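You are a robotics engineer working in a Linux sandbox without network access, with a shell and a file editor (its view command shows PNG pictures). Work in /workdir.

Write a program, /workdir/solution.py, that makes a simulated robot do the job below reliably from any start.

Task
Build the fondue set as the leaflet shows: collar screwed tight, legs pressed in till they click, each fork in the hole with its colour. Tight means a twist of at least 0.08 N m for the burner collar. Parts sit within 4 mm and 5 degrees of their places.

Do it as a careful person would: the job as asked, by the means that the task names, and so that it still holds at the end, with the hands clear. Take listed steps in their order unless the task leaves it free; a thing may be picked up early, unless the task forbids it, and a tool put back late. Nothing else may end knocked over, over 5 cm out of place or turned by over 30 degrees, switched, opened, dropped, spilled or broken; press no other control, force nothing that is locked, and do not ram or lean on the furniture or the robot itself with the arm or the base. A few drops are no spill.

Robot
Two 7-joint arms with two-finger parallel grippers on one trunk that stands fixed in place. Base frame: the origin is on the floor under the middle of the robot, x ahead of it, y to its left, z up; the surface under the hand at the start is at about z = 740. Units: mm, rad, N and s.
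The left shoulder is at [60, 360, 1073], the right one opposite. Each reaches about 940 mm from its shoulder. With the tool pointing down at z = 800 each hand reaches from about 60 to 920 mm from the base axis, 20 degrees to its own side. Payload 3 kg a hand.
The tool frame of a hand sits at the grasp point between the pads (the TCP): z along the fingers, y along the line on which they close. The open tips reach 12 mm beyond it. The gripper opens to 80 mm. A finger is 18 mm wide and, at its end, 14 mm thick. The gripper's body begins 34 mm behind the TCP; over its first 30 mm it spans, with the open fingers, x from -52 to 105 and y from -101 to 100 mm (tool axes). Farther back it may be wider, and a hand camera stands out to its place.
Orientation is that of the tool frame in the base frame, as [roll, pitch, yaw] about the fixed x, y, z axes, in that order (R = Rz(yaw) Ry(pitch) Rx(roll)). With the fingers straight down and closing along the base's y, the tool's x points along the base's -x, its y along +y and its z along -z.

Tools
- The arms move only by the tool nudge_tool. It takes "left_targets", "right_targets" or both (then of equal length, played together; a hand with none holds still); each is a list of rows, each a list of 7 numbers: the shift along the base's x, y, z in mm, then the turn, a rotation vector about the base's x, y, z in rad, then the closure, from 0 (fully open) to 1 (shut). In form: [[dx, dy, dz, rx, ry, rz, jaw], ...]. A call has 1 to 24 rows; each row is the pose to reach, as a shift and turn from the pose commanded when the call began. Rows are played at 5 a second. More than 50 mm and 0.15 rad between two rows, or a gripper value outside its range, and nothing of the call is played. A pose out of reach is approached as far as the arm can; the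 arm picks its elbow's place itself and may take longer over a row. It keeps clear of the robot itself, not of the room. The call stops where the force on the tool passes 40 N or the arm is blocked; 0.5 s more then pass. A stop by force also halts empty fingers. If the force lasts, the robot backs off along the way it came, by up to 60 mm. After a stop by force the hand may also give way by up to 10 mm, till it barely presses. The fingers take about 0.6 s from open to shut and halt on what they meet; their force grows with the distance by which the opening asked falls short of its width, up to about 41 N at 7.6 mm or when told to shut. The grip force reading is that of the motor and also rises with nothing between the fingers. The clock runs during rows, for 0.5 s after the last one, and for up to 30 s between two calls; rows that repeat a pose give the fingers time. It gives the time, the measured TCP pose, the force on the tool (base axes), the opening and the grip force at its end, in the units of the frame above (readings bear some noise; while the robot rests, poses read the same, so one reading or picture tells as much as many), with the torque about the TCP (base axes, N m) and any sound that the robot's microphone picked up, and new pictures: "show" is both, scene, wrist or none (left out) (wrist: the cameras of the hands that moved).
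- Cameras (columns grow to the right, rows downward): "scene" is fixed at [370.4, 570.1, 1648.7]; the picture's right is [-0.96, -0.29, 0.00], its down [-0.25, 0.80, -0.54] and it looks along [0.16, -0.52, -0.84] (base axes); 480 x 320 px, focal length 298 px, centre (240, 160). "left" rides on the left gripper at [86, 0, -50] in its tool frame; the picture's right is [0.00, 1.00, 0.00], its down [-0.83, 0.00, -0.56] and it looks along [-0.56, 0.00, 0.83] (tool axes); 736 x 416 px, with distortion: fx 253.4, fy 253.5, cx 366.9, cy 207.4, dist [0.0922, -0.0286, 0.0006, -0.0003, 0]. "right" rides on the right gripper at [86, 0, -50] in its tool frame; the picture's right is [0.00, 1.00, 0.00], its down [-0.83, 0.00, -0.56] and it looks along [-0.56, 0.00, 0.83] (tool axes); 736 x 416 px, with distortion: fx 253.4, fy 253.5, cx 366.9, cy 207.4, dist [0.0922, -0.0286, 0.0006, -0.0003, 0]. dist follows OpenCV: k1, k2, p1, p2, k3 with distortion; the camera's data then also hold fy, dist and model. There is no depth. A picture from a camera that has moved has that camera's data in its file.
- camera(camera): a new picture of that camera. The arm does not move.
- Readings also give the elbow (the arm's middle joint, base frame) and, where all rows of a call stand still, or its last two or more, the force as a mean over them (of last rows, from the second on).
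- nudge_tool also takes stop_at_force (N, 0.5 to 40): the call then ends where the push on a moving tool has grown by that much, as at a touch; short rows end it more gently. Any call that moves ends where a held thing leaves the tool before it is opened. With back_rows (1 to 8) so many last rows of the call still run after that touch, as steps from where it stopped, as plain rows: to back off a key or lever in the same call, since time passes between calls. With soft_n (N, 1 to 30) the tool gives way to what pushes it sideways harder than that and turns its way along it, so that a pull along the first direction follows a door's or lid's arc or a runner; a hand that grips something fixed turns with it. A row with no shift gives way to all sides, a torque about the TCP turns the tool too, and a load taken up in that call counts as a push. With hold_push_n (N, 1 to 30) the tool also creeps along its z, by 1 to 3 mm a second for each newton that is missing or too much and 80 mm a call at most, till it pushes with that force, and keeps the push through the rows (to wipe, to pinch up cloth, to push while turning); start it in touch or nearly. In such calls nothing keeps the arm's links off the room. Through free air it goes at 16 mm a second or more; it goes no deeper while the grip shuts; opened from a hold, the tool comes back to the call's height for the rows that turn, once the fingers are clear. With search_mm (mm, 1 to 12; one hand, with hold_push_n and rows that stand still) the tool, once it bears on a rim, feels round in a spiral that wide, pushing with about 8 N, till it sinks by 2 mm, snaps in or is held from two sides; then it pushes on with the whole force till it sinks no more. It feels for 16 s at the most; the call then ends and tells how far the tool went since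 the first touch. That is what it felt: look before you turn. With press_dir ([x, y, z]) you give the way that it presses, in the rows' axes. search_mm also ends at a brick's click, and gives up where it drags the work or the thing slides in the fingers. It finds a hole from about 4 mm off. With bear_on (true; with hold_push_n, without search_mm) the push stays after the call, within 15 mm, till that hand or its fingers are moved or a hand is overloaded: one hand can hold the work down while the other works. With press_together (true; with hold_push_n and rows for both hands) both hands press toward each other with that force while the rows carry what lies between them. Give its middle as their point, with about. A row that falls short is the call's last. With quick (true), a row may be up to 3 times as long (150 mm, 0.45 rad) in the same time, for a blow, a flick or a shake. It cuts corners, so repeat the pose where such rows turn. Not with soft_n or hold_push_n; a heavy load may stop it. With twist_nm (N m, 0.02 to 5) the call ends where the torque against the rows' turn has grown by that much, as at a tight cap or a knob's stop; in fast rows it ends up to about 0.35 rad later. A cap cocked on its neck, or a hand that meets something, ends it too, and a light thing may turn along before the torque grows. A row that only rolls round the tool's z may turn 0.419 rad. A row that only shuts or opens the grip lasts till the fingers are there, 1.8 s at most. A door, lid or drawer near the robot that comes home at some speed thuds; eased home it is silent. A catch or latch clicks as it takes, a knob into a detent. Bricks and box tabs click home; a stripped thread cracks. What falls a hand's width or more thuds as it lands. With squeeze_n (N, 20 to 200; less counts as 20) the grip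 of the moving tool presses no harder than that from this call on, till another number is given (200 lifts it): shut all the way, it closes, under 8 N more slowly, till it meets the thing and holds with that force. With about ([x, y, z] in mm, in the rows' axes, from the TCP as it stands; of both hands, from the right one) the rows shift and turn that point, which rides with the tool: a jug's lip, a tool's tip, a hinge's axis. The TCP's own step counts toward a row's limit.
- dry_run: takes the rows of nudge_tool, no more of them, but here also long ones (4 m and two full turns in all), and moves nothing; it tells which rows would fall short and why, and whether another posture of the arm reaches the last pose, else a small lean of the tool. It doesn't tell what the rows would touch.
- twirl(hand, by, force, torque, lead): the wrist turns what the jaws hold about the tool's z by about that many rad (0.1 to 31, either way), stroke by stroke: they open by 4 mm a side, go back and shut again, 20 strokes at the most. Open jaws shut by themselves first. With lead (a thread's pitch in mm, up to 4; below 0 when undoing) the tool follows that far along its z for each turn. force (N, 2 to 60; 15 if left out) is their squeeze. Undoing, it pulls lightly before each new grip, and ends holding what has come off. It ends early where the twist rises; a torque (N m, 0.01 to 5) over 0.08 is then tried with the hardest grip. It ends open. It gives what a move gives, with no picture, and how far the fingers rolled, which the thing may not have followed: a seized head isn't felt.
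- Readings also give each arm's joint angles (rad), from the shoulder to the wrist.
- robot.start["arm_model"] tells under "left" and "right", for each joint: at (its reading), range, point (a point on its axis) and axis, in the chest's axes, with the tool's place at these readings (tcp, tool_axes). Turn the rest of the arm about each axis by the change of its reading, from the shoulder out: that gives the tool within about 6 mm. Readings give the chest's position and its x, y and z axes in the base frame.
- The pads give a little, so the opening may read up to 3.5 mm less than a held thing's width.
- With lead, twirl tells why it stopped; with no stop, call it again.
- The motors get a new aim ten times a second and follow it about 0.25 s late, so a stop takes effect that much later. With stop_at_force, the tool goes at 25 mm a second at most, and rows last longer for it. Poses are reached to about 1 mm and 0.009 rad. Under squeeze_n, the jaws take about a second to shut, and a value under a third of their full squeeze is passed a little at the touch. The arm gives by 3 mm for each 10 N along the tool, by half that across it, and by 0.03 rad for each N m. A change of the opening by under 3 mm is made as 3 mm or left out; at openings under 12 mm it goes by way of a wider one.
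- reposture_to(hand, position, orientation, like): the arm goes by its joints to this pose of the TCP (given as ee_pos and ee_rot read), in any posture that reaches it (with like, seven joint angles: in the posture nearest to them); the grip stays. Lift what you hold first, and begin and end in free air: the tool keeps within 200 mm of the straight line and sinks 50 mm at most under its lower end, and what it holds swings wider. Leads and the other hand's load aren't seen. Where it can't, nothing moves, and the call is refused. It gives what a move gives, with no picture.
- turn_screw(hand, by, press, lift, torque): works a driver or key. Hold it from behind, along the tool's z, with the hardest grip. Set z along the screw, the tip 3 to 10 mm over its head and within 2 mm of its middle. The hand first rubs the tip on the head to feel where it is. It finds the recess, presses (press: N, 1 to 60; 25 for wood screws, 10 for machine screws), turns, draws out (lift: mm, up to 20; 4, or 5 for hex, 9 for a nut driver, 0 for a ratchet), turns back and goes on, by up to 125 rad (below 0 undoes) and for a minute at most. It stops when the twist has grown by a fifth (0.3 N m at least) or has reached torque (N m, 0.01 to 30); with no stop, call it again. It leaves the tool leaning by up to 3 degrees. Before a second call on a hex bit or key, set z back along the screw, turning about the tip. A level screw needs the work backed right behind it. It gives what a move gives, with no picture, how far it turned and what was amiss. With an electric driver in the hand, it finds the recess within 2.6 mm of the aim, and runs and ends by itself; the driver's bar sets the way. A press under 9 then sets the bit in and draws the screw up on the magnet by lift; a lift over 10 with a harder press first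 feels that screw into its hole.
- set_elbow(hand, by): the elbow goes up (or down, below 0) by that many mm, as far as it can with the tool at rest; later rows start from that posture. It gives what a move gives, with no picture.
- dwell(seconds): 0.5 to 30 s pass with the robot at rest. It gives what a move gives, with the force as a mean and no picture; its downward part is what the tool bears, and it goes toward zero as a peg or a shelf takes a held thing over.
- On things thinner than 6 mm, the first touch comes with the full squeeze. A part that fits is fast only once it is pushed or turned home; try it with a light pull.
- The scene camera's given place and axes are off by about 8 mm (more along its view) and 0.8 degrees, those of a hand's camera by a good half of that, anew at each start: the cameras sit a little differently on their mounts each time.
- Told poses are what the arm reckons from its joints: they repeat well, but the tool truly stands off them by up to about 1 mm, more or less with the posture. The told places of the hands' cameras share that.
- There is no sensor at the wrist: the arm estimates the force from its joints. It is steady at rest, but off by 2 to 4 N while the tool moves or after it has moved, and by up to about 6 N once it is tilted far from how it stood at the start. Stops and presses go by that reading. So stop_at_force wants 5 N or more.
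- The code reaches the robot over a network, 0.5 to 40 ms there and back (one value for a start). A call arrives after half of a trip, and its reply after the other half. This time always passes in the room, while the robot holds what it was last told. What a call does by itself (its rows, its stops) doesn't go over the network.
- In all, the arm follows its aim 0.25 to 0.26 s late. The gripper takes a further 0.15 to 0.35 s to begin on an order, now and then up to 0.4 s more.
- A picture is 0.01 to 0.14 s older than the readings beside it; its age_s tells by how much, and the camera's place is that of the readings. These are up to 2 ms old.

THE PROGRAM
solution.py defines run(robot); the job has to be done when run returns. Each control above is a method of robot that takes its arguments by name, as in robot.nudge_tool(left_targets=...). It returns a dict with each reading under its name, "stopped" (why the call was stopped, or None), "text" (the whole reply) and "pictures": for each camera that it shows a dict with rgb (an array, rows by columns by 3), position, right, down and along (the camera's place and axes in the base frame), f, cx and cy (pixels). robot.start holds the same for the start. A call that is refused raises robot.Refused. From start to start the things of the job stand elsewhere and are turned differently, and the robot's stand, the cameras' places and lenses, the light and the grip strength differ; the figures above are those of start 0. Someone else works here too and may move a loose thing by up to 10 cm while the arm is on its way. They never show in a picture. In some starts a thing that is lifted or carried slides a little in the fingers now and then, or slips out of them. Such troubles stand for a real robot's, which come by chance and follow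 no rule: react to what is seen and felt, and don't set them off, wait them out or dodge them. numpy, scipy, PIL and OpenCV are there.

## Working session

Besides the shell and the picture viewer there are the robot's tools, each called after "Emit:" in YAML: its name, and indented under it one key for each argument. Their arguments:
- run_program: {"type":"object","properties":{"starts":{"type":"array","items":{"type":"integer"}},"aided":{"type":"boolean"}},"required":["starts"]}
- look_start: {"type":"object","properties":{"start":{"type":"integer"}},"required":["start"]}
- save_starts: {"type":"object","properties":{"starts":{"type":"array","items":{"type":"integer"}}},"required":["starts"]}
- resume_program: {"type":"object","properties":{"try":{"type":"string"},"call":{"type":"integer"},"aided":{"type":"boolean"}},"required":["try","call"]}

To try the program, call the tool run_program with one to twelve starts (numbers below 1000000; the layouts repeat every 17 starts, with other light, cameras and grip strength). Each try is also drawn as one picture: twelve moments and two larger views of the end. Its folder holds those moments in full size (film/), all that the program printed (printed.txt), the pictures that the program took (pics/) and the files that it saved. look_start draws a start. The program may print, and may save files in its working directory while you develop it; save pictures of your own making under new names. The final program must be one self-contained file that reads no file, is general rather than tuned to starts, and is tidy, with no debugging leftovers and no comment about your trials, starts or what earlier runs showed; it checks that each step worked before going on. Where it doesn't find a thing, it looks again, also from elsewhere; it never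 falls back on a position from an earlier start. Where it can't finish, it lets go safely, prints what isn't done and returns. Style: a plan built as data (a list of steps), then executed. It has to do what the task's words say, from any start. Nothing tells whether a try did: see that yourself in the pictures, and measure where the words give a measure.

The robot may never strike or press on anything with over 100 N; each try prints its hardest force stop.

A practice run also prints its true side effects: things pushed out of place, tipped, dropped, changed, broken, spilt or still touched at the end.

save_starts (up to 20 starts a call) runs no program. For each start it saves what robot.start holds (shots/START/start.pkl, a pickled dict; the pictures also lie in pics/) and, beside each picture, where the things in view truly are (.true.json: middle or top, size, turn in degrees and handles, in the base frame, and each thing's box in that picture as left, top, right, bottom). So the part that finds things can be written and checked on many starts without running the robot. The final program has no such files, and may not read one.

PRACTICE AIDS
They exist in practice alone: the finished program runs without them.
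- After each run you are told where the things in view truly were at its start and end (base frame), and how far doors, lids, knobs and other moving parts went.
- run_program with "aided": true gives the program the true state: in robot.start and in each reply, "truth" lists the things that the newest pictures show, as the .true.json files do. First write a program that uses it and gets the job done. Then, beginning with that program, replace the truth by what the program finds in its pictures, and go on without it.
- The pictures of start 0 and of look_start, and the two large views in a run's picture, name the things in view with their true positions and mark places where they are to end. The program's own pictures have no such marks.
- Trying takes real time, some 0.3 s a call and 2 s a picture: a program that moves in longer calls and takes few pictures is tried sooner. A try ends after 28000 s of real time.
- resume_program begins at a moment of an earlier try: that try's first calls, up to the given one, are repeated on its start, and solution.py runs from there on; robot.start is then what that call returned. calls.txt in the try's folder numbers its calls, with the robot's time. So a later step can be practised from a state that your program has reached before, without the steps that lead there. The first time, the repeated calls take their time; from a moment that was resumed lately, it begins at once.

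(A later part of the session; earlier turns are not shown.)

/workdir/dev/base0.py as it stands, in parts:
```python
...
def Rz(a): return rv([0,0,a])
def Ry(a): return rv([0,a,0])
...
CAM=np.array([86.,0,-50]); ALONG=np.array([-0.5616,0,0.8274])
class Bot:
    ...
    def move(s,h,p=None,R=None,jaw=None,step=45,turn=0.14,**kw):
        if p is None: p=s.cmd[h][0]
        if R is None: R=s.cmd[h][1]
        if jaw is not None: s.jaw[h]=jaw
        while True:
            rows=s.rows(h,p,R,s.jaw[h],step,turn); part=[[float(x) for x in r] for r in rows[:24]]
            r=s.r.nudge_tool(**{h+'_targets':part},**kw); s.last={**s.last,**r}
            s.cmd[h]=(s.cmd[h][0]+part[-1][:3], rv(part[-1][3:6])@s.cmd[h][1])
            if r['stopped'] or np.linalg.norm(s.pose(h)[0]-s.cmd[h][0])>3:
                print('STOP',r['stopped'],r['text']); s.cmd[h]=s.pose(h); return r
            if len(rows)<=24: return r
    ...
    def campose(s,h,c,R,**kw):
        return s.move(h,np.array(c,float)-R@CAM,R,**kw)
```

View /workdir/tmp/a.png

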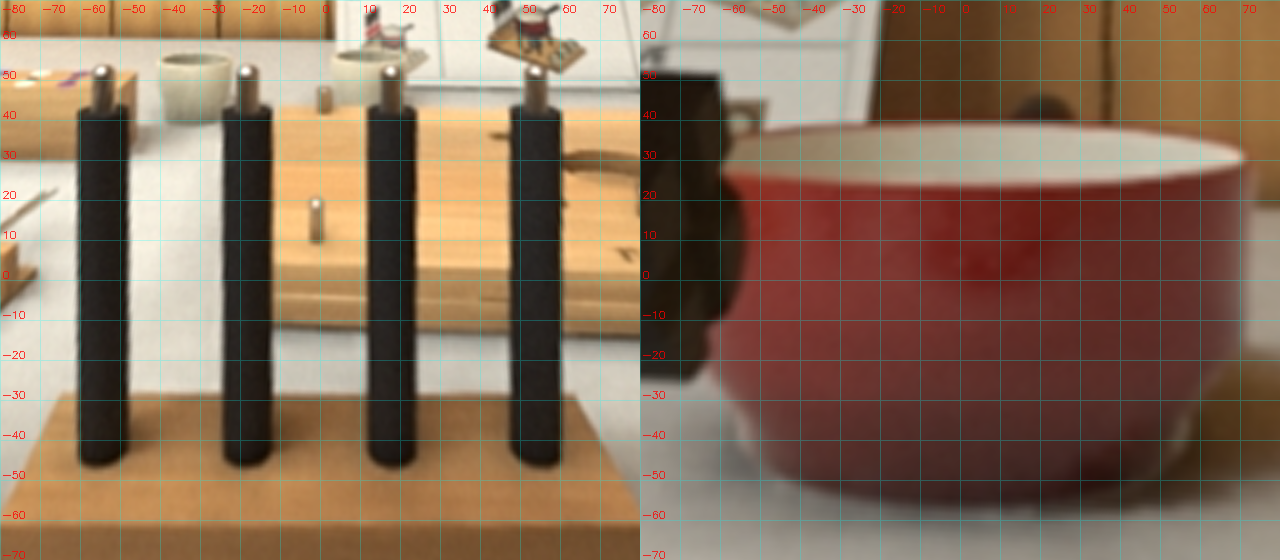

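```bash
mkdir -p /workdir/src; cd /workdir
cat > src/00_head.py <<'E'
"""Builds the fondue set in the order of its leaflet.

The hand cameras are calibrated on the board, every part is found by matching a model of its edges
and colours, and PLAN (at the end of the file) is then worked off step by step.
Lengths are in mm, angles in rad, forces in N. A pose is a 4 x 4 matrix.
"""
from dataclasses import dataclass, field
from functools import cached_property
from itertools import product

import cv2
import numpy as np
from scipy.spatial import cKDTree
from scipy.spatial.transform import Rotation

X, Y, Z = np.eye(3)


class Trouble(Exception):
    """An action did not come out as it should."""


# ------------------------------------------------------------------------------------------ geometry

def shift(x=0.0, y=0.0, z=0.0):
    """Translation; the arguments may be arrays, which gives a stack of poses."""
    offset = np.stack(np.broadcast_arrays(x, y, z), -1)
    pose = np.tile(np.eye(4), offset.shape[:-1] + (1, 1))
    pose[..., :3, 3] = offset
    return pose


def turn(axis, angle=1.0):
    """Rotation by the vector axis * angle; an array of angles gives a stack of poses."""
    vector = np.asarray(angle, float)[..., None] * np.asarray(axis, float)
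    pose = np.tile(np.eye(4), vector.shape[:-1] + (1, 1))
    pose[..., :3, :3] = Rotation.from_rotvec(vector.reshape(-1, 3)).as_matrix().reshape(vector.shape + (3,))
    return pose


def inverse(pose):
    return np.linalg.inv(pose)


def apply(pose, points):
    return rotate(pose, points) + pose[..., None, :3, 3]


def rotate(pose, vectors):
    return np.asarray(vectors) @ np.swapaxes(pose[..., :3, :3], -1, -2)


def spot(pose):
    return pose[..., :3, 3]


def length(vectors):
    return np.linalg.norm(vectors, axis=-1)


def unit(vectors):
    return vectors / np.maximum(length(vectors), 1e-9)[..., None]


def wrap(angle):
    return (angle + np.pi) % (2 * np.pi) - np.pi


def turn_between(start, end):
    """Rotation vector, in base axes, that takes one orientation to the other."""
    return Rotation.from_matrix(end[..., :3, :3] @ np.swapaxes(start[..., :3, :3], -1, -2)).as_rotvec()


def heading(pose):
    """The turn about the vertical that is left of a pose once its lean is taken out."""
    return np.arctan2(pose[..., 1, 0] - pose[..., 0, 1], pose[..., 0, 0] + pose[..., 1, 1])


def lean(pose):
    return np.arccos(np.clip(pose[..., 2, 2], -1, 1))


def nudged(pose, offset, rotation=(0, 0, 0), pivot=None):
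    """The pose turned about a pivot (its own origin by default) and shifted, both in base axes."""
    pivot = spot(pose) if pivot is None else pivot
    return shift(*(pivot + offset)) @ turn(rotation) @ shift(*-pivot) @ pose


def spread_over(start, end, gap):
    return np.linspace(start, end, max(2, int(np.ceil(np.max(length(np.atleast_1d(np.subtract(end, start)))) / gap)) + 1))


def box_skin(low, high, gap=5.0):
    """Points on the surface of a box."""
    grid = np.stack(np.meshgrid(*(spread_over(a, b, gap) for a, b in zip(low, high))), -1).reshape(-1, 3)
    return grid[(np.isclose(grid, low) | np.isclose(grid, high)).any(1)]


def hoop(radius, z, count, x=0.0, y=0.0, first=0.0):
    angle = first + np.arange(count) * 2 * np.pi / count
    return np.c_[x + radius * np.cos(angle), y + radius * np.sin(angle), np.full(count, float(z))]


def lathe_skin(*profile, gap=5.0):
    """Points on the surface that a profile of (radius, z) corners sweeps about the z axis."""
    outline = np.concatenate([spread_over(a, b, gap) for a, b in zip(profile, profile[1:])])
    return np.concatenate([hoop(r, z, int(2 * np.pi * r / gap) + 1) for r, z in outline])


DOWN = turn(Y, np.pi)
E
cat > dev/e4.py <<'E'
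def both(b,L,Rr):
    rows={h:b.rows(h,*t,0.0) for h,t in (('left',L),('right',Rr))}
    n=max(map(len,rows.values()))+2
    for h in rows: rows[h]=[[float(x) for x in r] for r in rows[h]+[rows[h][-1]]*(n-len(rows[h]))]
    r=b.r.nudge_tool(left_targets=rows['left'],right_targets=rows['right'],show='wrist'); b.last=r; b.cmd={'left':L,'right':Rr}
    return r
def cp(c,tilt,yaw=0):
    R=Rz(yaw)@Ry(tilt)@DOWN; return np.array(c,float)-R@CAM,R
def run(robot):
    b=Bot(robot); D=[]; T={}
    def keep(tag,h,r):
        D.append((tag,h,r['pictures'][h],b.pose(h),b.last[h+'_opening']))
        for t in r.get('truth',[]): T[(t['name'],tuple(t['centre']))]=t
    for x,z,tilt,yl,yr in [(430,1050,.25,400,-200),(600,1060,-.05,400,-200),(600,1060,-.05,90,-540),(430,1050,.25,90,-540)]:
        r=both(b,cp([x,yl,z],tilt),cp([x,yr,z],tilt))
        for h in('left','right'): keep('survey',h,r)
    B=np.array([t for t in T.values() if t['name']=='fondue board'][0]['centre'])
    def look(h,tag,tgt,dist,tilt=0.,yaw=0.):
        R=Rz(yaw)@Ry(tilt)@DOWN; c=np.array(tgt,float)-dist*(R@ALONG)
        b.campose(h,c,R); keep(tag,h,b.move(h,show='wrist'))
    for h in ['left','right']:
        s=1 if h=='left' else -1
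        az=np.arctan2(B[1]-s*360,B[0]-60)
        for yaw,tilt,d in [(0,-0.35,280),(-s*1.2,0.0,250),(0,0.3,250),(s*1.2,0.,250)]:
            look(h,'cal',B+[-20,s*40,0],d,tilt,az+yaw)
        if h=='right':
            look(h,'leaf',[B[0]+290,B[1]-120,820],260,-0.45)
            print(robot.dry_run(right_targets=[[0,0,10,0,0,0,0],[400,0,0,0,0,0,0]]))
            print(robot.dry_run(right_targets=[[0,0,10,0,0,0,0]]))
        b.move(h,[450,s*450,1050],DOWN)
    pickle.dump((D,list(T.values()),robot.start['arm_model']),open('data.pkl','wb'))
E
sed -i "s/print('STOP',r\['stopped'\],r\['text'\])/print('STOP',r['stopped'],np.round(s.pose(h)[0]-s.cmd[h][0]))/" dev/base0.py
cat dev/base0.py dev/e4.py > solution.py
```

```text
(no output)
```

Emit:
run_program:
  starts: [0,1,2,3,4,5,6,7,8]
  aided: true

```text
start 0: the program ran to its end; ended at 42 s after 26 calls; force stops 0; side effects: none; picture: runs/006_start0/film.png
truly, at the start (base frame, mm): fondue board middle [667.0, -30.0, 761.0], turned -89.0 degrees; burner bowl middle [495.0, -261.0, 753.0], turned -99.0 degrees; fuel cup middle [461.0, -187.0, 756.0], turned -175.0 degrees; snuffer middle [471.0, -9.0, 753.0], turned -75.0 degrees; pot ring middle [518.0, -458.0, 748.0], turned -22.0 degrees; cheese pot middle [766.0, -388.0, 778.0], turned 90.0 degrees; fork rail middle [745.0, 340.0, 762.0], turned -177.0 degrees; red dipping fork middle [531.0, 318.0, 760.0], turned -95.0 degrees; yellow dipping fork middle [540.0, 420.0, 760.0], turned -95.0 degrees; green dipping fork middle [526.0, 250.0, 760.0], turned -95.0 degrees; blue dipping fork middle [537.0, 386.0, 760.0], turned -95.0 degrees; white dipping fork middle [529.0, 284.0, 760.0], turned -95.0 degrees; purple dipping fork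 middle [534.0, 352.0, 760.0], turned -95.0 degrees; pickle bowl middle [826.0, 214.0, 761.0], turned -136.0 degrees; pickle bowl middle [846.0, 87.0, 761.0], turned 131.0 degrees; pickle bowl middle [839.0, -168.0, 761.0], turned -43.0 degrees
truly, at the end (base frame, mm): fondue board middle [667.0, -30.0, 761.0], turned -89.0 degrees; burner bowl middle [495.0, -261.0, 753.0], turned -99.0 degrees; fuel cup middle [461.0, -187.0, 756.0], turned -175.0 degrees; snuffer middle [471.0, -9.0, 753.0], turned -75.0 degrees; pot ring middle [518.0, -458.0, 748.0], turned -22.0 degrees; cheese pot middle [766.0, -388.0, 778.0], turned 90.0 degrees; fork rail middle [745.0, 340.0, 762.0], turned -177.0 degrees; red dipping fork middle [531.0, 318.0, 760.0], turned -95.0 degrees; yellow dipping fork middle [540.0, 420.0, 760.0], turned -95.0 degrees; green dipping fork middle [526.0, 250.0, 760.0], turned -95.0 degrees; blue dipping fork middle [537.0, 386.0, 760.0], turned -95.0 degrees; white dipping fork middle [529.0, 284.0, 760.0], turned -95.0 degrees; purple dipping fork middle [534.0, 352.0, 760.0], turned -95.0 degrees; pickle bowl middle [826.0, 214.0, 761.0], turned -136.0 degrees; pickle bowl middle [846.0, 87.0, 761.0], turned 131.0 degrees; pickle bowl middle [839.0, -168.0, 761.0], turned -43.0 degrees
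0, 107.0], 'yaw': -86.0, 'tilt': 0, 'foot_top_z': [747.0, 854.0]}], 'pictures': {}}
{'stopped': None, 'text': 'every row is in reach', 'every row is in reach': '', 'truth': [{'name': 'fondue board', 'centre': [667.0, -30.0, 761.0], 'size': [350.0, 210.0, 42.0], 'yaw': -89.0, 'tilt': 0, 'foot_top_z': [740.0, 782.0]}, {'name': 'snuffer', 'centre': [471.0, -9.0, 753.0], 'size': [35.0, 35.0, 26.0], 'yaw': -75.0, 'tilt': 0, 'foot_top_z': [740.0, 766.0]}, {'name': 'cheese pot', 'centre': [766.0, -388.0, 778.0], 'size': [144.0, 223.0, 76.0], 'yaw': 90.0, 'tilt': 0, 'foot_top_z': [740.0, 816.0]}, {'name': 'fork rail', 'centre': [745.0, 340.0, 762.0], 'size': [44.0, 200.0, 45.0], 'yaw': -177.0, 'tilt': 0, 'foot_top_z': [740.0, 785.0]}, {'name': 'red dipping fork', 'centre': [531.0, 318.0, 760.0], 'size': [13.0, 13.0, 215.0], 'yaw': -95.0, 'tilt': 90, 'foot_top_z': [752.0, 768.0]}, {'name': 'yellow dipping fork', 'centre': [540.0, 420.0, 760.0], 'size': [13.0, 13.0, 215.0], 'yaw': -95.0, 'tilt': 90, 'foot_top_z': [752.0, 768.0]}, {'name': 'green dipping fork', 'centre': [526.0, 250.0, 760.0], 'size': [13.0, 13.0, 215.0], 'yaw': -95.0, 'tilt': 90, 'foot_top_z': [752.0, 768.0]}, {'name': 'blue dipping fork', 'centre': [537.0, 386.0, 760.0], 'size': [13.0, 13.0, 215.0], 'yaw': -95.0, 'tilt': 90, 'foot_top_z': [752.0, 768.0]}, {'name': 'white dipping fork', 'centre': [529.0, 284.0, 760.0], 'size': [13.0, 13.0, 215.0], 'yaw': -95.0, 'tilt': 90, 'foot_top_z': [752.0, 768.0]}, {'name': 'purple dipping fork', 'centre': [534.0, 352.0, 760.0], 'size': [13.0, 13.0, 215.0], 'yaw': -95.0, 'tilt': 90, 'foot_top_z': [752.0, 768.0]}, {'name': 'pickle bowl', 'centre': [826.0, 214.0, 761.0], 'size': [56.0, 53.0, 42.0], 'yaw': -136.0, 'tilt': 0, 'foot_top_z': [740.0, 782.0]}, {'name': 'pickle bowl',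 'centre': [846.0, 87.0, 761.0], 'size': [56.0, 53.0, 42.0], 'yaw': 131.0, 'tilt': 0, 'foot_top_z': [740.0, 782.0]}, {'name': 'pickle bowl', 'centre': [839.0, -168.0, 761.0], 'size': [56.0, 53.0, 42.0], 'yaw': -43.0, 'tilt': 0, 'foot_top_z': [740.0, 782.0]}, {'name': 'burner collar', 'centre': [474.0, -108.0, 752.0], 'size': [59.0, 56.0, 25.0], 'yaw': 62.0, 'tilt': 0, 'foot_top_z': [740.0, 765.0]}, {'name': 'stand leg', 'centre': [475.0, 161.0, 800.0], 'size': [13.0, 13.0, 107.0], 'yaw': -86.0, 'tilt': 0, 'foot_top_z': [747.0, 854.0]}, {'name': 'stand leg', 'centre': [477.0, 125.0, 800.0], 'size': [13.0, 13.0, 107.0], 'yaw': -86.0, 'tilt': 0, 'foot_top_z': [747.0, 854.0]}], 'pictures': {}}

start 1: the program ran to its end; ended at 42 s after 26 calls; force stops 0; side effects: none; picture: runs/006_start1/film.png
truly, at the start (base frame, mm): fondue board middle [560.0, 9.0, 761.0], turned -90.0 degrees; burner bowl middle [411.0, -242.0, 753.0], turned -80.0 degrees; fuel cup middle [361.0, -126.0, 756.0], turned -82.0 degrees; snuffer middle [373.0, 26.0, 753.0], turned -90.0 degrees; pot ring middle [412.0, -409.0, 748.0], turned -53.0 degrees; cheese pot middle [668.0, -433.0, 778.0], turned -36.0 degrees; fork rail middle [821.0, 232.0, 762.0], turned 84.0 degrees; red dipping fork middle [577.0, 340.0, 760.0], turned -98.0 degrees; yellow dipping fork middle [590.0, 441.0, 760.0], turned -98.0 degrees; green dipping fork middle [568.0, 273.0, 760.0], turned -98.0 degrees; blue dipping fork middle [586.0, 407.0, 760.0], turned -98.0 degrees; white dipping fork middle [572.0, 306.0, 760.0], turned -98.0 degrees; purple dipping fork middle [581.0, 374.0, 760.0], turned -98.0 degrees; pickle bowl middle [748.0, 79.0, 761.0], turned -125.0 degrees; pickle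 bowl middle [705.0, -245.0, 761.0], turned -5.0 degrees; pickle bowl middle [738.0, -23.0, 761.0], turned -87.0 degrees
truly, at the end (base frame, mm): fondue board middle [560.0, 9.0, 761.0], turned -90.0 degrees; burner bowl middle [411.0, -242.0, 753.0], turned -80.0 degrees; fuel cup middle [361.0, -126.0, 756.0], turned -82.0 degrees; snuffer middle [373.0, 26.0, 753.0], turned -90.0 degrees; pot ring middle [412.0, -409.0, 748.0], turned -53.0 degrees; cheese pot middle [668.0, -433.0, 778.0], turned -36.0 degrees; fork rail middle [821.0, 232.0, 762.0], turned 84.0 degrees; red dipping fork middle [577.0, 340.0, 760.0], turned -98.0 degrees; yellow dipping fork middle [590.0, 441.0, 760.0], turned -98.0 degrees; green dipping fork middle [568.0, 273.0, 760.0], turned -98.0 degrees; blue dipping fork middle [586.0, 407.0, 760.0], turned -98.0 degrees; white dipping fork middle [572.0, 306.0, 760.0], turned -98.0 degrees; purple dipping fork middle [581.0, 374.0, 760.0], turned -98.0 degrees; pickle bowl middle [748.0, 79.0, 761.0], turned -125.0 degrees; pickle bowl middle [705.0, -245.0, 761.0], turned -5.0 degrees; pickle bowl middle [738.0, -23.0, 761.0], turned -87.0 degrees
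, 53.0, 42.0], 'yaw': -87.0, 'tilt': 0, 'foot_top_z': [740.0, 782.0]}], 'pictures': {}}
{'stopped': None, 'text': 'every row is in reach', 'every row is in reach': '', 'truth': [{'name': 'fondue board', 'centre': [560.0, 9.0, 761.0], 'size': [350.0, 210.0, 42.0], 'yaw': -90.0, 'tilt': 0, 'foot_top_z': [740.0, 782.0]}, {'name': 'burner bowl', 'centre': [411.0, -242.0, 753.0], 'size': [53.0, 112.0, 27.0], 'yaw': -80.0, 'tilt': 0, 'foot_top_z': [740.0, 767.0]}, {'name': 'fuel cup', 'centre': [361.0, -126.0, 756.0], 'size': [44.0, 44.0, 33.0], 'yaw': -82.0, 'tilt': 0, 'foot_top_z': [740.0, 773.0]}, {'name': 'snuffer', 'centre': [373.0, 26.0, 753.0], 'size': [35.0, 35.0, 26.0], 'yaw': -90.0, 'tilt': 0, 'foot_top_z': [740.0, 766.0]}, {'name': 'pot ring', 'centre': [412.0, -409.0, 748.0], 'size': [152.0, 152.0, 17.0], 'yaw': -53.0, 'tilt': 0, 'foot_top_z': [740.0, 757.0]}, {'name': 'cheese pot', 'centre': [668.0, -433.0, 778.0], 'size': [144.0, 223.0, 76.0], 'yaw': -36.0, 'tilt': 0, 'foot_top_z': [740.0, 816.0]}, {'name': 'fork rail', 'centre': [821.0, 232.0, 762.0], 'size': [44.0, 200.0, 45.0], 'yaw': 84.0, 'tilt': 0, 'foot_top_z': [740.0, 785.0]}, {'name': 'red dipping fork', 'centre': [577.0, 340.0, 760.0], 'size': [13.0, 13.0, 215.0], 'yaw': -98.0, 'tilt': 90, 'foot_top_z': [752.0, 768.0]}, {'name': 'yellow dipping fork', 'centre': [590.0, 441.0, 760.0], 'size': [13.0, 13.0, 215.0], 'yaw': -98.0, 'tilt': 90, 'foot_top_z': [752.0, 768.0]}, {'name': 'green dipping fork', 'centre': [568.0, 273.0, 760.0], 'size': [13.0, 13.0, 215.0], 'yaw': -98.0, 'tilt': 90, 'foot_top_z': [752.0, 768.0]}, {'name': 'blue dipping fork', 'centre': [586.0, 407.0, 760.0], 'size': [13.0, 13.0, 215.0], 'yaw': -98.0, 'tilt': 90, 'foot_top_z': [752.0, 768.0]}, {'name': 'white dipping fork', 'centre': [572.0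, 306.0, 760.0], 'size': [13.0, 13.0, 215.0], 'yaw': -98.0, 'tilt': 90, 'foot_top_z': [752.0, 768.0]}, {'name': 'purple dipping fork', 'centre': [581.0, 374.0, 760.0], 'size': [13.0, 13.0, 215.0], 'yaw': -98.0, 'tilt': 90, 'foot_top_z': [752.0, 768.0]}, {'name': 'pickle bowl', 'centre': [748.0, 79.0, 761.0], 'size': [56.0, 53.0, 42.0], 'yaw': -125.0, 'tilt': 0, 'foot_top_z': [740.0, 782.0]}, {'name': 'pickle bowl', 'centre': [705.0, -245.0, 761.0], 'size': [56.0, 53.0, 42.0], 'yaw': -5.0, 'tilt': 0, 'foot_top_z': [740.0, 782.0]}, {'name': 'pickle bowl', 'centre': [738.0, -23.0, 761.0], 'size': [56.0, 53.0, 42.0], 'yaw': -87.0, 'tilt': 0, 'foot_top_z': [740.0, 782.0]}], 'pictures': {}}

start 2: the program ran to its end; ended at 42 s after 26 calls; force stops 0; side effects: none; picture: runs/006_start2/film.png
truly, at the start (base frame, mm): fondue board middle [661.0, 8.0, 761.0], turned -90.0 degrees; burner bowl middle [548.0, -281.0, 753.0], turned -157.0 degrees; fuel cup middle [499.0, -167.0, 756.0], turned -59.0 degrees; snuffer middle [495.0, 20.0, 753.0], turned -3.0 degrees; pot ring middle [593.0, -466.0, 748.0], turned -11.0 degrees; cheese pot middle [836.0, -392.0, 778.0], turned -13.0 degrees; fork rail middle [929.0, 359.0, 762.0], turned 62.0 degrees; red dipping fork middle [640.0, 364.0, 760.0], turned -106.0 degrees; yellow dipping fork middle [669.0, 462.0, 760.0], turned -106.0 degrees; green dipping fork middle [621.0, 298.0, 760.0], turned -106.0 degrees; blue dipping fork middle [659.0, 429.0, 760.0], turned -106.0 degrees; white dipping fork middle [631.0, 331.0, 760.0], turned -106.0 degrees; purple dipping fork middle [650.0, 396.0, 760.0], turned -106.0 degrees; pickle bowl middle [834.0, 131.0, 761.0], turned -152.0 degrees;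 pickle bowl middle [833.0, 21.0, 761.0], turned -35.0 degrees; pickle bowl middle [842.0, -182.0, 761.0], turned -7.0 degrees
truly, at the end (base frame, mm): fondue board middle [661.0, 8.0, 761.0], turned -90.0 degrees; burner bowl middle [548.0, -281.0, 753.0], turned -157.0 degrees; fuel cup middle [499.0, -167.0, 756.0], turned -59.0 degrees; snuffer middle [495.0, 20.0, 753.0], turned -3.0 degrees; pot ring middle [593.0, -466.0, 748.0], turned -11.0 degrees; cheese pot middle [836.0, -392.0, 778.0], turned -13.0 degrees; fork rail middle [929.0, 359.0, 762.0], turned 62.0 degrees; red dipping fork middle [640.0, 364.0, 760.0], turned -106.0 degrees; yellow dipping fork middle [669.0, 462.0, 760.0], turned -106.0 degrees; green dipping fork middle [621.0, 298.0, 760.0], turned -106.0 degrees; blue dipping fork middle [659.0, 429.0, 760.0], turned -106.0 degrees; white dipping fork middle [631.0, 331.0, 760.0], turned -106.0 degrees; purple dipping fork middle [650.0, 396.0, 760.0], turned -106.0 degrees; pickle bowl middle [834.0, 131.0, 761.0], turned -152.0 degrees; pickle bowl middle [833.0, 21.0, 761.0], turned -35.0 degrees; pickle bowl middle [842.0, -182.0, 761.0], turned -7.0 degrees
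.0, 107.0], 'yaw': -95.0, 'tilt': 0, 'foot_top_z': [747.0, 854.0]}], 'pictures': {}}
{'stopped': None, 'text': 'every row is in reach', 'every row is in reach': '', 'truth': [{'name': 'fondue board', 'centre': [661.0, 8.0, 761.0], 'size': [350.0, 210.0, 42.0], 'yaw': -90.0, 'tilt': 0, 'foot_top_z': [740.0, 782.0]}, {'name': 'snuffer', 'centre': [495.0, 20.0, 753.0], 'size': [35.0, 35.0, 26.0], 'yaw': -3.0, 'tilt': 0, 'foot_top_z': [740.0, 766.0]}, {'name': 'pot ring', 'centre': [593.0, -466.0, 748.0], 'size': [152.0, 152.0, 17.0], 'yaw': -11.0, 'tilt': 0, 'foot_top_z': [740.0, 757.0]}, {'name': 'cheese pot', 'centre': [836.0, -392.0, 778.0], 'size': [144.0, 223.0, 76.0], 'yaw': -13.0, 'tilt': 0, 'foot_top_z': [740.0, 816.0]}, {'name': 'fork rail', 'centre': [929.0, 359.0, 762.0], 'size': [44.0, 200.0, 45.0], 'yaw': 62.0, 'tilt': 0, 'foot_top_z': [740.0, 785.0]}, {'name': 'red dipping fork', 'centre': [640.0, 364.0, 760.0], 'size': [13.0, 13.0, 215.0], 'yaw': -106.0, 'tilt': 90, 'foot_top_z': [752.0, 768.0]}, {'name': 'yellow dipping fork', 'centre': [669.0, 462.0, 760.0], 'size': [13.0, 13.0, 215.0], 'yaw': -106.0, 'tilt': 90, 'foot_top_z': [752.0, 768.0]}, {'name': 'green dipping fork', 'centre': [621.0, 298.0, 760.0], 'size': [13.0, 13.0, 215.0], 'yaw': -106.0, 'tilt': 90, 'foot_top_z': [752.0, 768.0]}, {'name': 'blue dipping fork', 'centre': [659.0, 429.0, 760.0], 'size': [13.0, 13.0, 215.0], 'yaw': -106.0, 'tilt': 90, 'foot_top_z': [752.0, 768.0]}, {'name': 'white dipping fork', 'centre': [631.0, 331.0, 760.0], 'size': [13.0, 13.0, 215.0], 'yaw': -106.0, 'tilt': 90, 'foot_top_z': [752.0, 768.0]}, {'name': 'purple dipping fork', 'centre': [650.0, 396.0, 760.0], 'size': [13.0, 13.0, 215.0], 'yaw': -106.0, 'tilt': 90, 'foot_top_z': [752.0, 768.0]}, {'name': 'pickle bowl',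 'centre': [834.0, 131.0, 761.0], 'size': [56.0, 53.0, 42.0], 'yaw': -152.0, 'tilt': 0, 'foot_top_z': [740.0, 782.0]}, {'name': 'pickle bowl', 'centre': [833.0, 21.0, 761.0], 'size': [56.0, 53.0, 42.0], 'yaw': -35.0, 'tilt': 0, 'foot_top_z': [740.0, 782.0]}, {'name': 'pickle bowl', 'centre': [842.0, -182.0, 761.0], 'size': [56.0, 53.0, 42.0], 'yaw': -7.0, 'tilt': 0, 'foot_top_z': [740.0, 782.0]}, {'name': 'stand leg', 'centre': [498.0, 215.0, 800.0], 'size': [13.0, 13.0, 107.0], 'yaw': -95.0, 'tilt': 0, 'foot_top_z': [747.0, 854.0]}, {'name': 'stand leg', 'centre': [495.0, 179.0, 800.0], 'size': [13.0, 13.0, 107.0], 'yaw': -95.0, 'tilt': 0, 'foot_top_z': [747.0, 854.0]}], 'pictures': {}}

start 3: the program ran to its end; ended at 43 s after 26 calls; force stops 0; side effects: none; picture: runs/006_start3/film.png
truly, at the start (base frame, mm): fondue board middle [663.0, -200.0, 761.0], turned -90.0 degrees; burner bowl middle [531.0, -456.0, 753.0], turned -78.0 degrees; fuel cup middle [487.0, -364.0, 756.0], turned -55.0 degrees; snuffer middle [748.0, -416.0, 753.0], turned -142.0 degrees; pot ring middle [541.0, -660.0, 748.0], turned 57.0 degrees; cheese pot middle [793.0, -640.0, 778.0], turned 86.0 degrees; fork rail middle [873.0, 186.0, 762.0], turned -47.0 degrees; red dipping fork middle [643.0, 142.0, 760.0], turned -86.0 degrees; yellow dipping fork middle [635.0, 244.0, 760.0], turned -86.0 degrees; green dipping fork middle [649.0, 75.0, 760.0], turned -86.0 degrees; blue dipping fork middle [637.0, 210.0, 760.0], turned -86.0 degrees; white dipping fork middle [646.0, 109.0, 760.0], turned -86.0 degrees; purple dipping fork middle [640.0, 176.0, 760.0], turned -86.0 degrees; pickle bowl middle [802.0, 38.0, 761.0], turned 82.0 degrees; pickle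 bowl middle [827.0, -101.0, 761.0], turned 13.0 degrees; pickle bowl middle [862.0, -233.0, 761.0], turned 179.0 degrees
truly, at the end (base frame, mm): fondue board middle [663.0, -200.0, 761.0], turned -90.0 degrees; burner bowl middle [531.0, -456.0, 753.0], turned -78.0 degrees; fuel cup middle [487.0, -364.0, 756.0], turned -55.0 degrees; snuffer middle [748.0, -416.0, 753.0], turned -142.0 degrees; pot ring middle [541.0, -660.0, 748.0], turned 57.0 degrees; cheese pot middle [793.0, -640.0, 778.0], turned 86.0 degrees; fork rail middle [873.0, 186.0, 762.0], turned -47.0 degrees; red dipping fork middle [643.0, 142.0, 760.0], turned -86.0 degrees; yellow dipping fork middle [635.0, 244.0, 760.0], turned -86.0 degrees; green dipping fork middle [649.0, 75.0, 760.0], turned -86.0 degrees; blue dipping fork middle [637.0, 210.0, 760.0], turned -86.0 degrees; white dipping fork middle [646.0, 109.0, 760.0], turned -86.0 degrees; purple dipping fork middle [640.0, 176.0, 760.0], turned -86.0 degrees; pickle bowl middle [802.0, 38.0, 761.0], turned 82.0 degrees; pickle bowl middle [827.0, -101.0, 761.0], turned 13.0 degrees; pickle bowl middle [862.0, -233.0, 761.0], turned 179.0 degrees
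.0, 107.0], 'yaw': -89.0, 'tilt': 0, 'foot_top_z': [747.0, 854.0]}], 'pictures': {}}
{'stopped': None, 'text': 'every row is in reach', 'every row is in reach': '', 'truth': [{'name': 'fondue board', 'centre': [663.0, -200.0, 761.0], 'size': [350.0, 210.0, 42.0], 'yaw': -90.0, 'tilt': 0, 'foot_top_z': [740.0, 782.0]}, {'name': 'fuel cup', 'centre': [487.0, -364.0, 756.0], 'size': [44.0, 44.0, 33.0], 'yaw': -55.0, 'tilt': 0, 'foot_top_z': [740.0, 773.0]}, {'name': 'snuffer', 'centre': [748.0, -416.0, 753.0], 'size': [35.0, 35.0, 26.0], 'yaw': -142.0, 'tilt': 0, 'foot_top_z': [740.0, 766.0]}, {'name': 'cheese pot', 'centre': [793.0, -640.0, 778.0], 'size': [144.0, 223.0, 76.0], 'yaw': 86.0, 'tilt': 0, 'foot_top_z': [740.0, 816.0]}, {'name': 'fork rail', 'centre': [873.0, 186.0, 762.0], 'size': [44.0, 200.0, 45.0], 'yaw': -47.0, 'tilt': 0, 'foot_top_z': [740.0, 785.0]}, {'name': 'red dipping fork', 'centre': [643.0, 142.0, 760.0], 'size': [13.0, 13.0, 215.0], 'yaw': -86.0, 'tilt': 90, 'foot_top_z': [752.0, 768.0]}, {'name': 'yellow dipping fork', 'centre': [635.0, 244.0, 760.0], 'size': [13.0, 13.0, 215.0], 'yaw': -86.0, 'tilt': 90, 'foot_top_z': [752.0, 768.0]}, {'name': 'green dipping fork', 'centre': [649.0, 75.0, 760.0], 'size': [13.0, 13.0, 215.0], 'yaw': -86.0, 'tilt': 90, 'foot_top_z': [752.0, 768.0]}, {'name': 'blue dipping fork', 'centre': [637.0, 210.0, 760.0], 'size': [13.0, 13.0, 215.0], 'yaw': -86.0, 'tilt': 90, 'foot_top_z': [752.0, 768.0]}, {'name': 'white dipping fork', 'centre': [646.0, 109.0, 760.0], 'size': [13.0, 13.0, 215.0], 'yaw': -86.0, 'tilt': 90, 'foot_top_z': [752.0, 768.0]}, {'name': 'purple dipping fork', 'centre': [640.0, 176.0, 760.0], 'size': [13.0, 13.0, 215.0], 'yaw': -86.0, 'tilt': 90, 'foot_top_z': [752.0, 768.0]}, {'name': 'pickle bowl',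 'centre': [802.0, 38.0, 761.0], 'size': [56.0, 53.0, 42.0], 'yaw': 82.0, 'tilt': 0, 'foot_top_z': [740.0, 782.0]}, {'name': 'pickle bowl', 'centre': [827.0, -101.0, 761.0], 'size': [56.0, 53.0, 42.0], 'yaw': 13.0, 'tilt': 0, 'foot_top_z': [740.0, 782.0]}, {'name': 'pickle bowl', 'centre': [862.0, -233.0, 761.0], 'size': [56.0, 53.0, 42.0], 'yaw': 179.0, 'tilt': 0, 'foot_top_z': [740.0, 782.0]}, {'name': 'burner collar', 'centre': [483.0, -228.0, 752.0], 'size': [59.0, 56.0, 25.0], 'yaw': -40.0, 'tilt': 0, 'foot_top_z': [740.0, 765.0]}, {'name': 'stand leg', 'centre': [483.0, -2.0, 800.0], 'size': [13.0, 13.0, 107.0], 'yaw': -89.0, 'tilt': 0, 'foot_top_z': [747.0, 854.0]}], 'pictures': {}}

start 4: the program ran to its end; ended at 43 s after 26 calls; force stops 0; side effects: none; picture: runs/006_start4/film.png
truly, at the start (base frame, mm): fondue board middle [656.0, -109.0, 761.0], turned -90.0 degrees; burner bowl middle [507.0, -364.0, 753.0], turned -79.0 degrees; fuel cup middle [481.0, -256.0, 756.0], turned -70.0 degrees; snuffer middle [484.0, -105.0, 753.0], turned -103.0 degrees; pot ring middle [530.0, -523.0, 748.0], turned -100.0 degrees; cheese pot middle [751.0, -486.0, 778.0], turned -154.0 degrees; fork rail middle [848.0, 82.0, 762.0], turned 177.0 degrees; red dipping fork middle [564.0, 272.0, 760.0], turned -66.0 degrees; yellow dipping fork middle [521.0, 365.0, 760.0], turned -66.0 degrees; green dipping fork middle [592.0, 211.0, 760.0], turned -66.0 degrees; blue dipping fork middle [535.0, 334.0, 760.0], turned -66.0 degrees; white dipping fork middle [578.0, 242.0, 760.0], turned -66.0 degrees; purple dipping fork middle [550.0, 303.0, 760.0], turned -66.0 degrees; pickle bowl middle [829.0, 242.0, 761.0], turned 94.0 degrees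; pickle bowl middle [831.0, -124.0, 761.0], turned -128.0 degrees; pickle bowl middle [826.0, -241.0, 761.0], turned 39.0 degrees
truly, at the end (base frame, mm): fondue board middle [656.0, -109.0, 761.0], turned -90.0 degrees; burner bowl middle [507.0, -364.0, 753.0], turned -79.0 degrees; fuel cup middle [481.0, -256.0, 756.0], turned -70.0 degrees; snuffer middle [484.0, -105.0, 753.0], turned -103.0 degrees; pot ring middle [530.0, -523.0, 748.0], turned -100.0 degrees; cheese pot middle [751.0, -486.0, 778.0], turned -154.0 degrees; fork rail middle [848.0, 82.0, 762.0], turned 177.0 degrees; red dipping fork middle [564.0, 272.0, 760.0], turned -66.0 degrees; yellow dipping fork middle [521.0, 365.0, 760.0], turned -66.0 degrees; green dipping fork middle [592.0, 211.0, 760.0], turned -66.0 degrees; blue dipping fork middle [535.0, 334.0, 760.0], turned -66.0 degrees; white dipping fork middle [578.0, 242.0, 760.0], turned -66.0 degrees; purple dipping fork middle [550.0, 303.0, 760.0], turned -66.0 degrees; pickle bowl middle [829.0, 242.0, 761.0], turned 94.0 degrees; pickle bowl middle [831.0, -124.0, 761.0], turned -128.0 degrees; pickle bowl middle [826.0, -241.0, 761.0], turned 39.0 degrees
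42.0], 'yaw': 39.0, 'tilt': 0, 'foot_top_z': [740.0, 782.0]}], 'pictures': {}}
{'stopped': None, 'text': 'every row is in reach', 'every row is in reach': '', 'truth': [{'name': 'fondue board', 'centre': [656.0, -109.0, 761.0], 'size': [350.0, 210.0, 42.0], 'yaw': -90.0, 'tilt': 0, 'foot_top_z': [740.0, 782.0]}, {'name': 'burner bowl', 'centre': [507.0, -364.0, 753.0], 'size': [53.0, 112.0, 27.0], 'yaw': -79.0, 'tilt': 0, 'foot_top_z': [740.0, 767.0]}, {'name': 'fuel cup', 'centre': [481.0, -256.0, 756.0], 'size': [44.0, 44.0, 33.0], 'yaw': -70.0, 'tilt': 0, 'foot_top_z': [740.0, 773.0]}, {'name': 'snuffer', 'centre': [484.0, -105.0, 753.0], 'size': [35.0, 35.0, 26.0], 'yaw': -103.0, 'tilt': 0, 'foot_top_z': [740.0, 766.0]}, {'name': 'pot ring', 'centre': [530.0, -523.0, 748.0], 'size': [152.0, 152.0, 17.0], 'yaw': -100.0, 'tilt': 0, 'foot_top_z': [740.0, 757.0]}, {'name': 'cheese pot', 'centre': [751.0, -486.0, 778.0], 'size': [144.0, 223.0, 76.0], 'yaw': -154.0, 'tilt': 0, 'foot_top_z': [740.0, 816.0]}, {'name': 'fork rail', 'centre': [848.0, 82.0, 762.0], 'size': [44.0, 200.0, 45.0], 'yaw': 177.0, 'tilt': 0, 'foot_top_z': [740.0, 785.0]}, {'name': 'red dipping fork', 'centre': [564.0, 272.0, 760.0], 'size': [13.0, 13.0, 215.0], 'yaw': -66.0, 'tilt': 90, 'foot_top_z': [752.0, 768.0]}, {'name': 'yellow dipping fork', 'centre': [521.0, 365.0, 760.0], 'size': [13.0, 13.0, 215.0], 'yaw': -66.0, 'tilt': 90, 'foot_top_z': [752.0, 768.0]}, {'name': 'green dipping fork', 'centre': [592.0, 211.0, 760.0], 'size': [13.0, 13.0, 215.0], 'yaw': -66.0, 'tilt': 90, 'foot_top_z': [752.0, 768.0]}, {'name': 'blue dipping fork', 'centre': [535.0, 334.0, 760.0], 'size': [13.0, 13.0, 215.0], 'yaw': -66.0, 'tilt': 90, 'foot_top_z': [752.0, 768.0]}, {'name': 'white dipping fork', 'centre': [578.0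, 242.0, 760.0], 'size': [13.0, 13.0, 215.0], 'yaw': -66.0, 'tilt': 90, 'foot_top_z': [752.0, 768.0]}, {'name': 'purple dipping fork', 'centre': [550.0, 303.0, 760.0], 'size': [13.0, 13.0, 215.0], 'yaw': -66.0, 'tilt': 90, 'foot_top_z': [752.0, 768.0]}, {'name': 'pickle bowl', 'centre': [829.0, 242.0, 761.0], 'size': [56.0, 53.0, 42.0], 'yaw': 94.0, 'tilt': 0, 'foot_top_z': [740.0, 782.0]}, {'name': 'pickle bowl', 'centre': [831.0, -124.0, 761.0], 'size': [56.0, 53.0, 42.0], 'yaw': -128.0, 'tilt': 0, 'foot_top_z': [740.0, 782.0]}, {'name': 'pickle bowl', 'centre': [826.0, -241.0, 761.0], 'size': [56.0, 53.0, 42.0], 'yaw': 39.0, 'tilt': 0, 'foot_top_z': [740.0, 782.0]}], 'pictures': {}}

start 5: the program ran to its end; ended at 42 s after 26 calls; force stops 0; side effects: none; picture: runs/006_start5/film.png
truly, at the start (base frame, mm): fondue board middle [651.0, 9.0, 761.0], turned -92.0 degrees; burner bowl middle [648.0, -239.0, 753.0], turned -107.0 degrees; fuel cup middle [462.0, -169.0, 756.0], turned -83.0 degrees; snuffer middle [433.0, 100.0, 753.0], turned 148.0 degrees; pot ring middle [593.0, -445.0, 748.0], turned -108.0 degrees; cheese pot middle [865.0, -365.0, 778.0], turned -110.0 degrees; fork rail middle [835.0, 236.0, 762.0], turned 91.0 degrees; red dipping fork middle [612.0, 358.0, 760.0], turned -87.0 degrees; yellow dipping fork middle [607.0, 460.0, 760.0], turned -87.0 degrees; green dipping fork middle [616.0, 290.0, 760.0], turned -87.0 degrees; blue dipping fork middle [609.0, 426.0, 760.0], turned -87.0 degrees; white dipping fork middle [614.0, 324.0, 760.0], turned -87.0 degrees; purple dipping fork middle [610.0, 392.0, 760.0], turned -87.0 degrees; pickle bowl middle [827.0, 364.0, 761.0], turned 103.0 degrees; pickle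 bowl middle [830.0, 120.0, 761.0], turned 107.0 degrees; pickle bowl middle [838.0, -44.0, 761.0], turned -147.0 degrees
truly, at the end (base frame, mm): fondue board middle [651.0, 9.0, 761.0], turned -92.0 degrees; burner bowl middle [648.0, -239.0, 753.0], turned -107.0 degrees; fuel cup middle [462.0, -169.0, 756.0], turned -83.0 degrees; snuffer middle [433.0, 100.0, 753.0], turned 148.0 degrees; pot ring middle [593.0, -445.0, 748.0], turned -108.0 degrees; cheese pot middle [865.0, -365.0, 778.0], turned -110.0 degrees; fork rail middle [835.0, 236.0, 762.0], turned 91.0 degrees; red dipping fork middle [612.0, 358.0, 760.0], turned -87.0 degrees; yellow dipping fork middle [607.0, 460.0, 760.0], turned -87.0 degrees; green dipping fork middle [616.0, 290.0, 760.0], turned -87.0 degrees; blue dipping fork middle [609.0, 426.0, 760.0], turned -87.0 degrees; white dipping fork middle [614.0, 324.0, 760.0], turned -87.0 degrees; purple dipping fork middle [610.0, 392.0, 760.0], turned -87.0 degrees; pickle bowl middle [827.0, 364.0, 761.0], turned 103.0 degrees; pickle bowl middle [830.0, 120.0, 761.0], turned 107.0 degrees; pickle bowl middle [838.0, -44.0, 761.0], turned -147.0 degrees
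, 42.0], 'yaw': -147.0, 'tilt': 0, 'foot_top_z': [740.0, 782.0]}], 'pictures': {}}
{'stopped': None, 'text': 'every row is in reach', 'every row is in reach': '', 'truth': [{'name': 'fondue board', 'centre': [651.0, 9.0, 761.0], 'size': [350.0, 210.0, 42.0], 'yaw': -92.0, 'tilt': 0, 'foot_top_z': [740.0, 782.0]}, {'name': 'burner bowl', 'centre': [648.0, -239.0, 753.0], 'size': [53.0, 112.0, 27.0], 'yaw': -107.0, 'tilt': 0, 'foot_top_z': [740.0, 767.0]}, {'name': 'fuel cup', 'centre': [462.0, -169.0, 756.0], 'size': [44.0, 44.0, 33.0], 'yaw': -83.0, 'tilt': 0, 'foot_top_z': [740.0, 773.0]}, {'name': 'snuffer', 'centre': [433.0, 100.0, 753.0], 'size': [35.0, 35.0, 26.0], 'yaw': 148.0, 'tilt': 0, 'foot_top_z': [740.0, 766.0]}, {'name': 'pot ring', 'centre': [593.0, -445.0, 748.0], 'size': [152.0, 152.0, 17.0], 'yaw': -108.0, 'tilt': 0, 'foot_top_z': [740.0, 757.0]}, {'name': 'cheese pot', 'centre': [865.0, -365.0, 778.0], 'size': [144.0, 223.0, 76.0], 'yaw': -110.0, 'tilt': 0, 'foot_top_z': [740.0, 816.0]}, {'name': 'fork rail', 'centre': [835.0, 236.0, 762.0], 'size': [44.0, 200.0, 45.0], 'yaw': 91.0, 'tilt': 0, 'foot_top_z': [740.0, 785.0]}, {'name': 'red dipping fork', 'centre': [612.0, 358.0, 760.0], 'size': [13.0, 13.0, 215.0], 'yaw': -87.0, 'tilt': 90, 'foot_top_z': [752.0, 768.0]}, {'name': 'yellow dipping fork', 'centre': [607.0, 460.0, 760.0], 'size': [13.0, 13.0, 215.0], 'yaw': -87.0, 'tilt': 90, 'foot_top_z': [752.0, 768.0]}, {'name': 'green dipping fork', 'centre': [616.0, 290.0, 760.0], 'size': [13.0, 13.0, 215.0], 'yaw': -87.0, 'tilt': 90, 'foot_top_z': [752.0, 768.0]}, {'name': 'blue dipping fork', 'centre': [609.0, 426.0, 760.0], 'size': [13.0, 13.0, 215.0], 'yaw': -87.0, 'tilt': 90, 'foot_top_z': [752.0, 768.0]}, {'name': 'white dipping fork', 'centre': [614.0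, 324.0, 760.0], 'size': [13.0, 13.0, 215.0], 'yaw': -87.0, 'tilt': 90, 'foot_top_z': [752.0, 768.0]}, {'name': 'purple dipping fork', 'centre': [610.0, 392.0, 760.0], 'size': [13.0, 13.0, 215.0], 'yaw': -87.0, 'tilt': 90, 'foot_top_z': [752.0, 768.0]}, {'name': 'pickle bowl', 'centre': [827.0, 364.0, 761.0], 'size': [56.0, 53.0, 42.0], 'yaw': 103.0, 'tilt': 0, 'foot_top_z': [740.0, 782.0]}, {'name': 'pickle bowl', 'centre': [830.0, 120.0, 761.0], 'size': [56.0, 53.0, 42.0], 'yaw': 107.0, 'tilt': 0, 'foot_top_z': [740.0, 782.0]}, {'name': 'pickle bowl', 'centre': [838.0, -44.0, 761.0], 'size': [56.0, 53.0, 42.0], 'yaw': -147.0, 'tilt': 0, 'foot_top_z': [740.0, 782.0]}], 'pictures': {}}

start 6: the program ran to its end; ended at 44 s after 26 calls; force stops 0; side effects: none; picture: runs/006_start6/film.png
truly, at the start (base frame, mm): fondue board middle [663.0, -64.0, 761.0], turned -87.0 degrees; burner bowl middle [574.0, -306.0, 753.0], turned -76.0 degrees; fuel cup middle [469.0, -331.0, 756.0], turned -115.0 degrees; snuffer middle [472.0, -62.0, 753.0], turned 93.0 degrees; pot ring middle [500.0, -497.0, 748.0], turned 41.0 degrees; cheese pot middle [810.0, -462.0, 778.0], turned -148.0 degrees; fork rail middle [855.0, 255.0, 762.0], turned -78.0 degrees; red dipping fork middle [598.0, 222.0, 760.0], turned -86.0 degrees; yellow dipping fork middle [591.0, 324.0, 760.0], turned -86.0 degrees; green dipping fork middle [603.0, 154.0, 760.0], turned -86.0 degrees; blue dipping fork middle [594.0, 290.0, 760.0], turned -86.0 degrees; white dipping fork middle [601.0, 188.0, 760.0], turned -86.0 degrees; purple dipping fork middle [596.0, 256.0, 760.0], turned -86.0 degrees; pickle bowl middle [858.0, -6.0, 761.0], turned -55.0 degrees; pickle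 bowl middle [842.0, 123.0, 761.0], turned -64.0 degrees; pickle bowl middle [831.0, -246.0, 761.0], turned -75.0 degrees
truly, at the end (base frame, mm): fondue board middle [663.0, -64.0, 761.0], turned -87.0 degrees; burner bowl middle [574.0, -306.0, 753.0], turned -76.0 degrees; fuel cup middle [469.0, -331.0, 756.0], turned -115.0 degrees; snuffer middle [472.0, -62.0, 753.0], turned 93.0 degrees; pot ring middle [500.0, -497.0, 748.0], turned 41.0 degrees; cheese pot middle [810.0, -462.0, 778.0], turned -148.0 degrees; fork rail middle [855.0, 255.0, 762.0], turned -78.0 degrees; red dipping fork middle [598.0, 222.0, 760.0], turned -86.0 degrees; yellow dipping fork middle [591.0, 324.0, 760.0], turned -86.0 degrees; green dipping fork middle [603.0, 154.0, 760.0], turned -86.0 degrees; blue dipping fork middle [594.0, 290.0, 760.0], turned -86.0 degrees; white dipping fork middle [601.0, 188.0, 760.0], turned -86.0 degrees; purple dipping fork middle [596.0, 256.0, 760.0], turned -86.0 degrees; pickle bowl middle [858.0, -6.0, 761.0], turned -55.0 degrees; pickle bowl middle [842.0, 123.0, 761.0], turned -64.0 degrees; pickle bowl middle [831.0, -246.0, 761.0], turned -75.0 degrees
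.0, 42.0], 'yaw': -75.0, 'tilt': 0, 'foot_top_z': [740.0, 782.0]}], 'pictures': {}}
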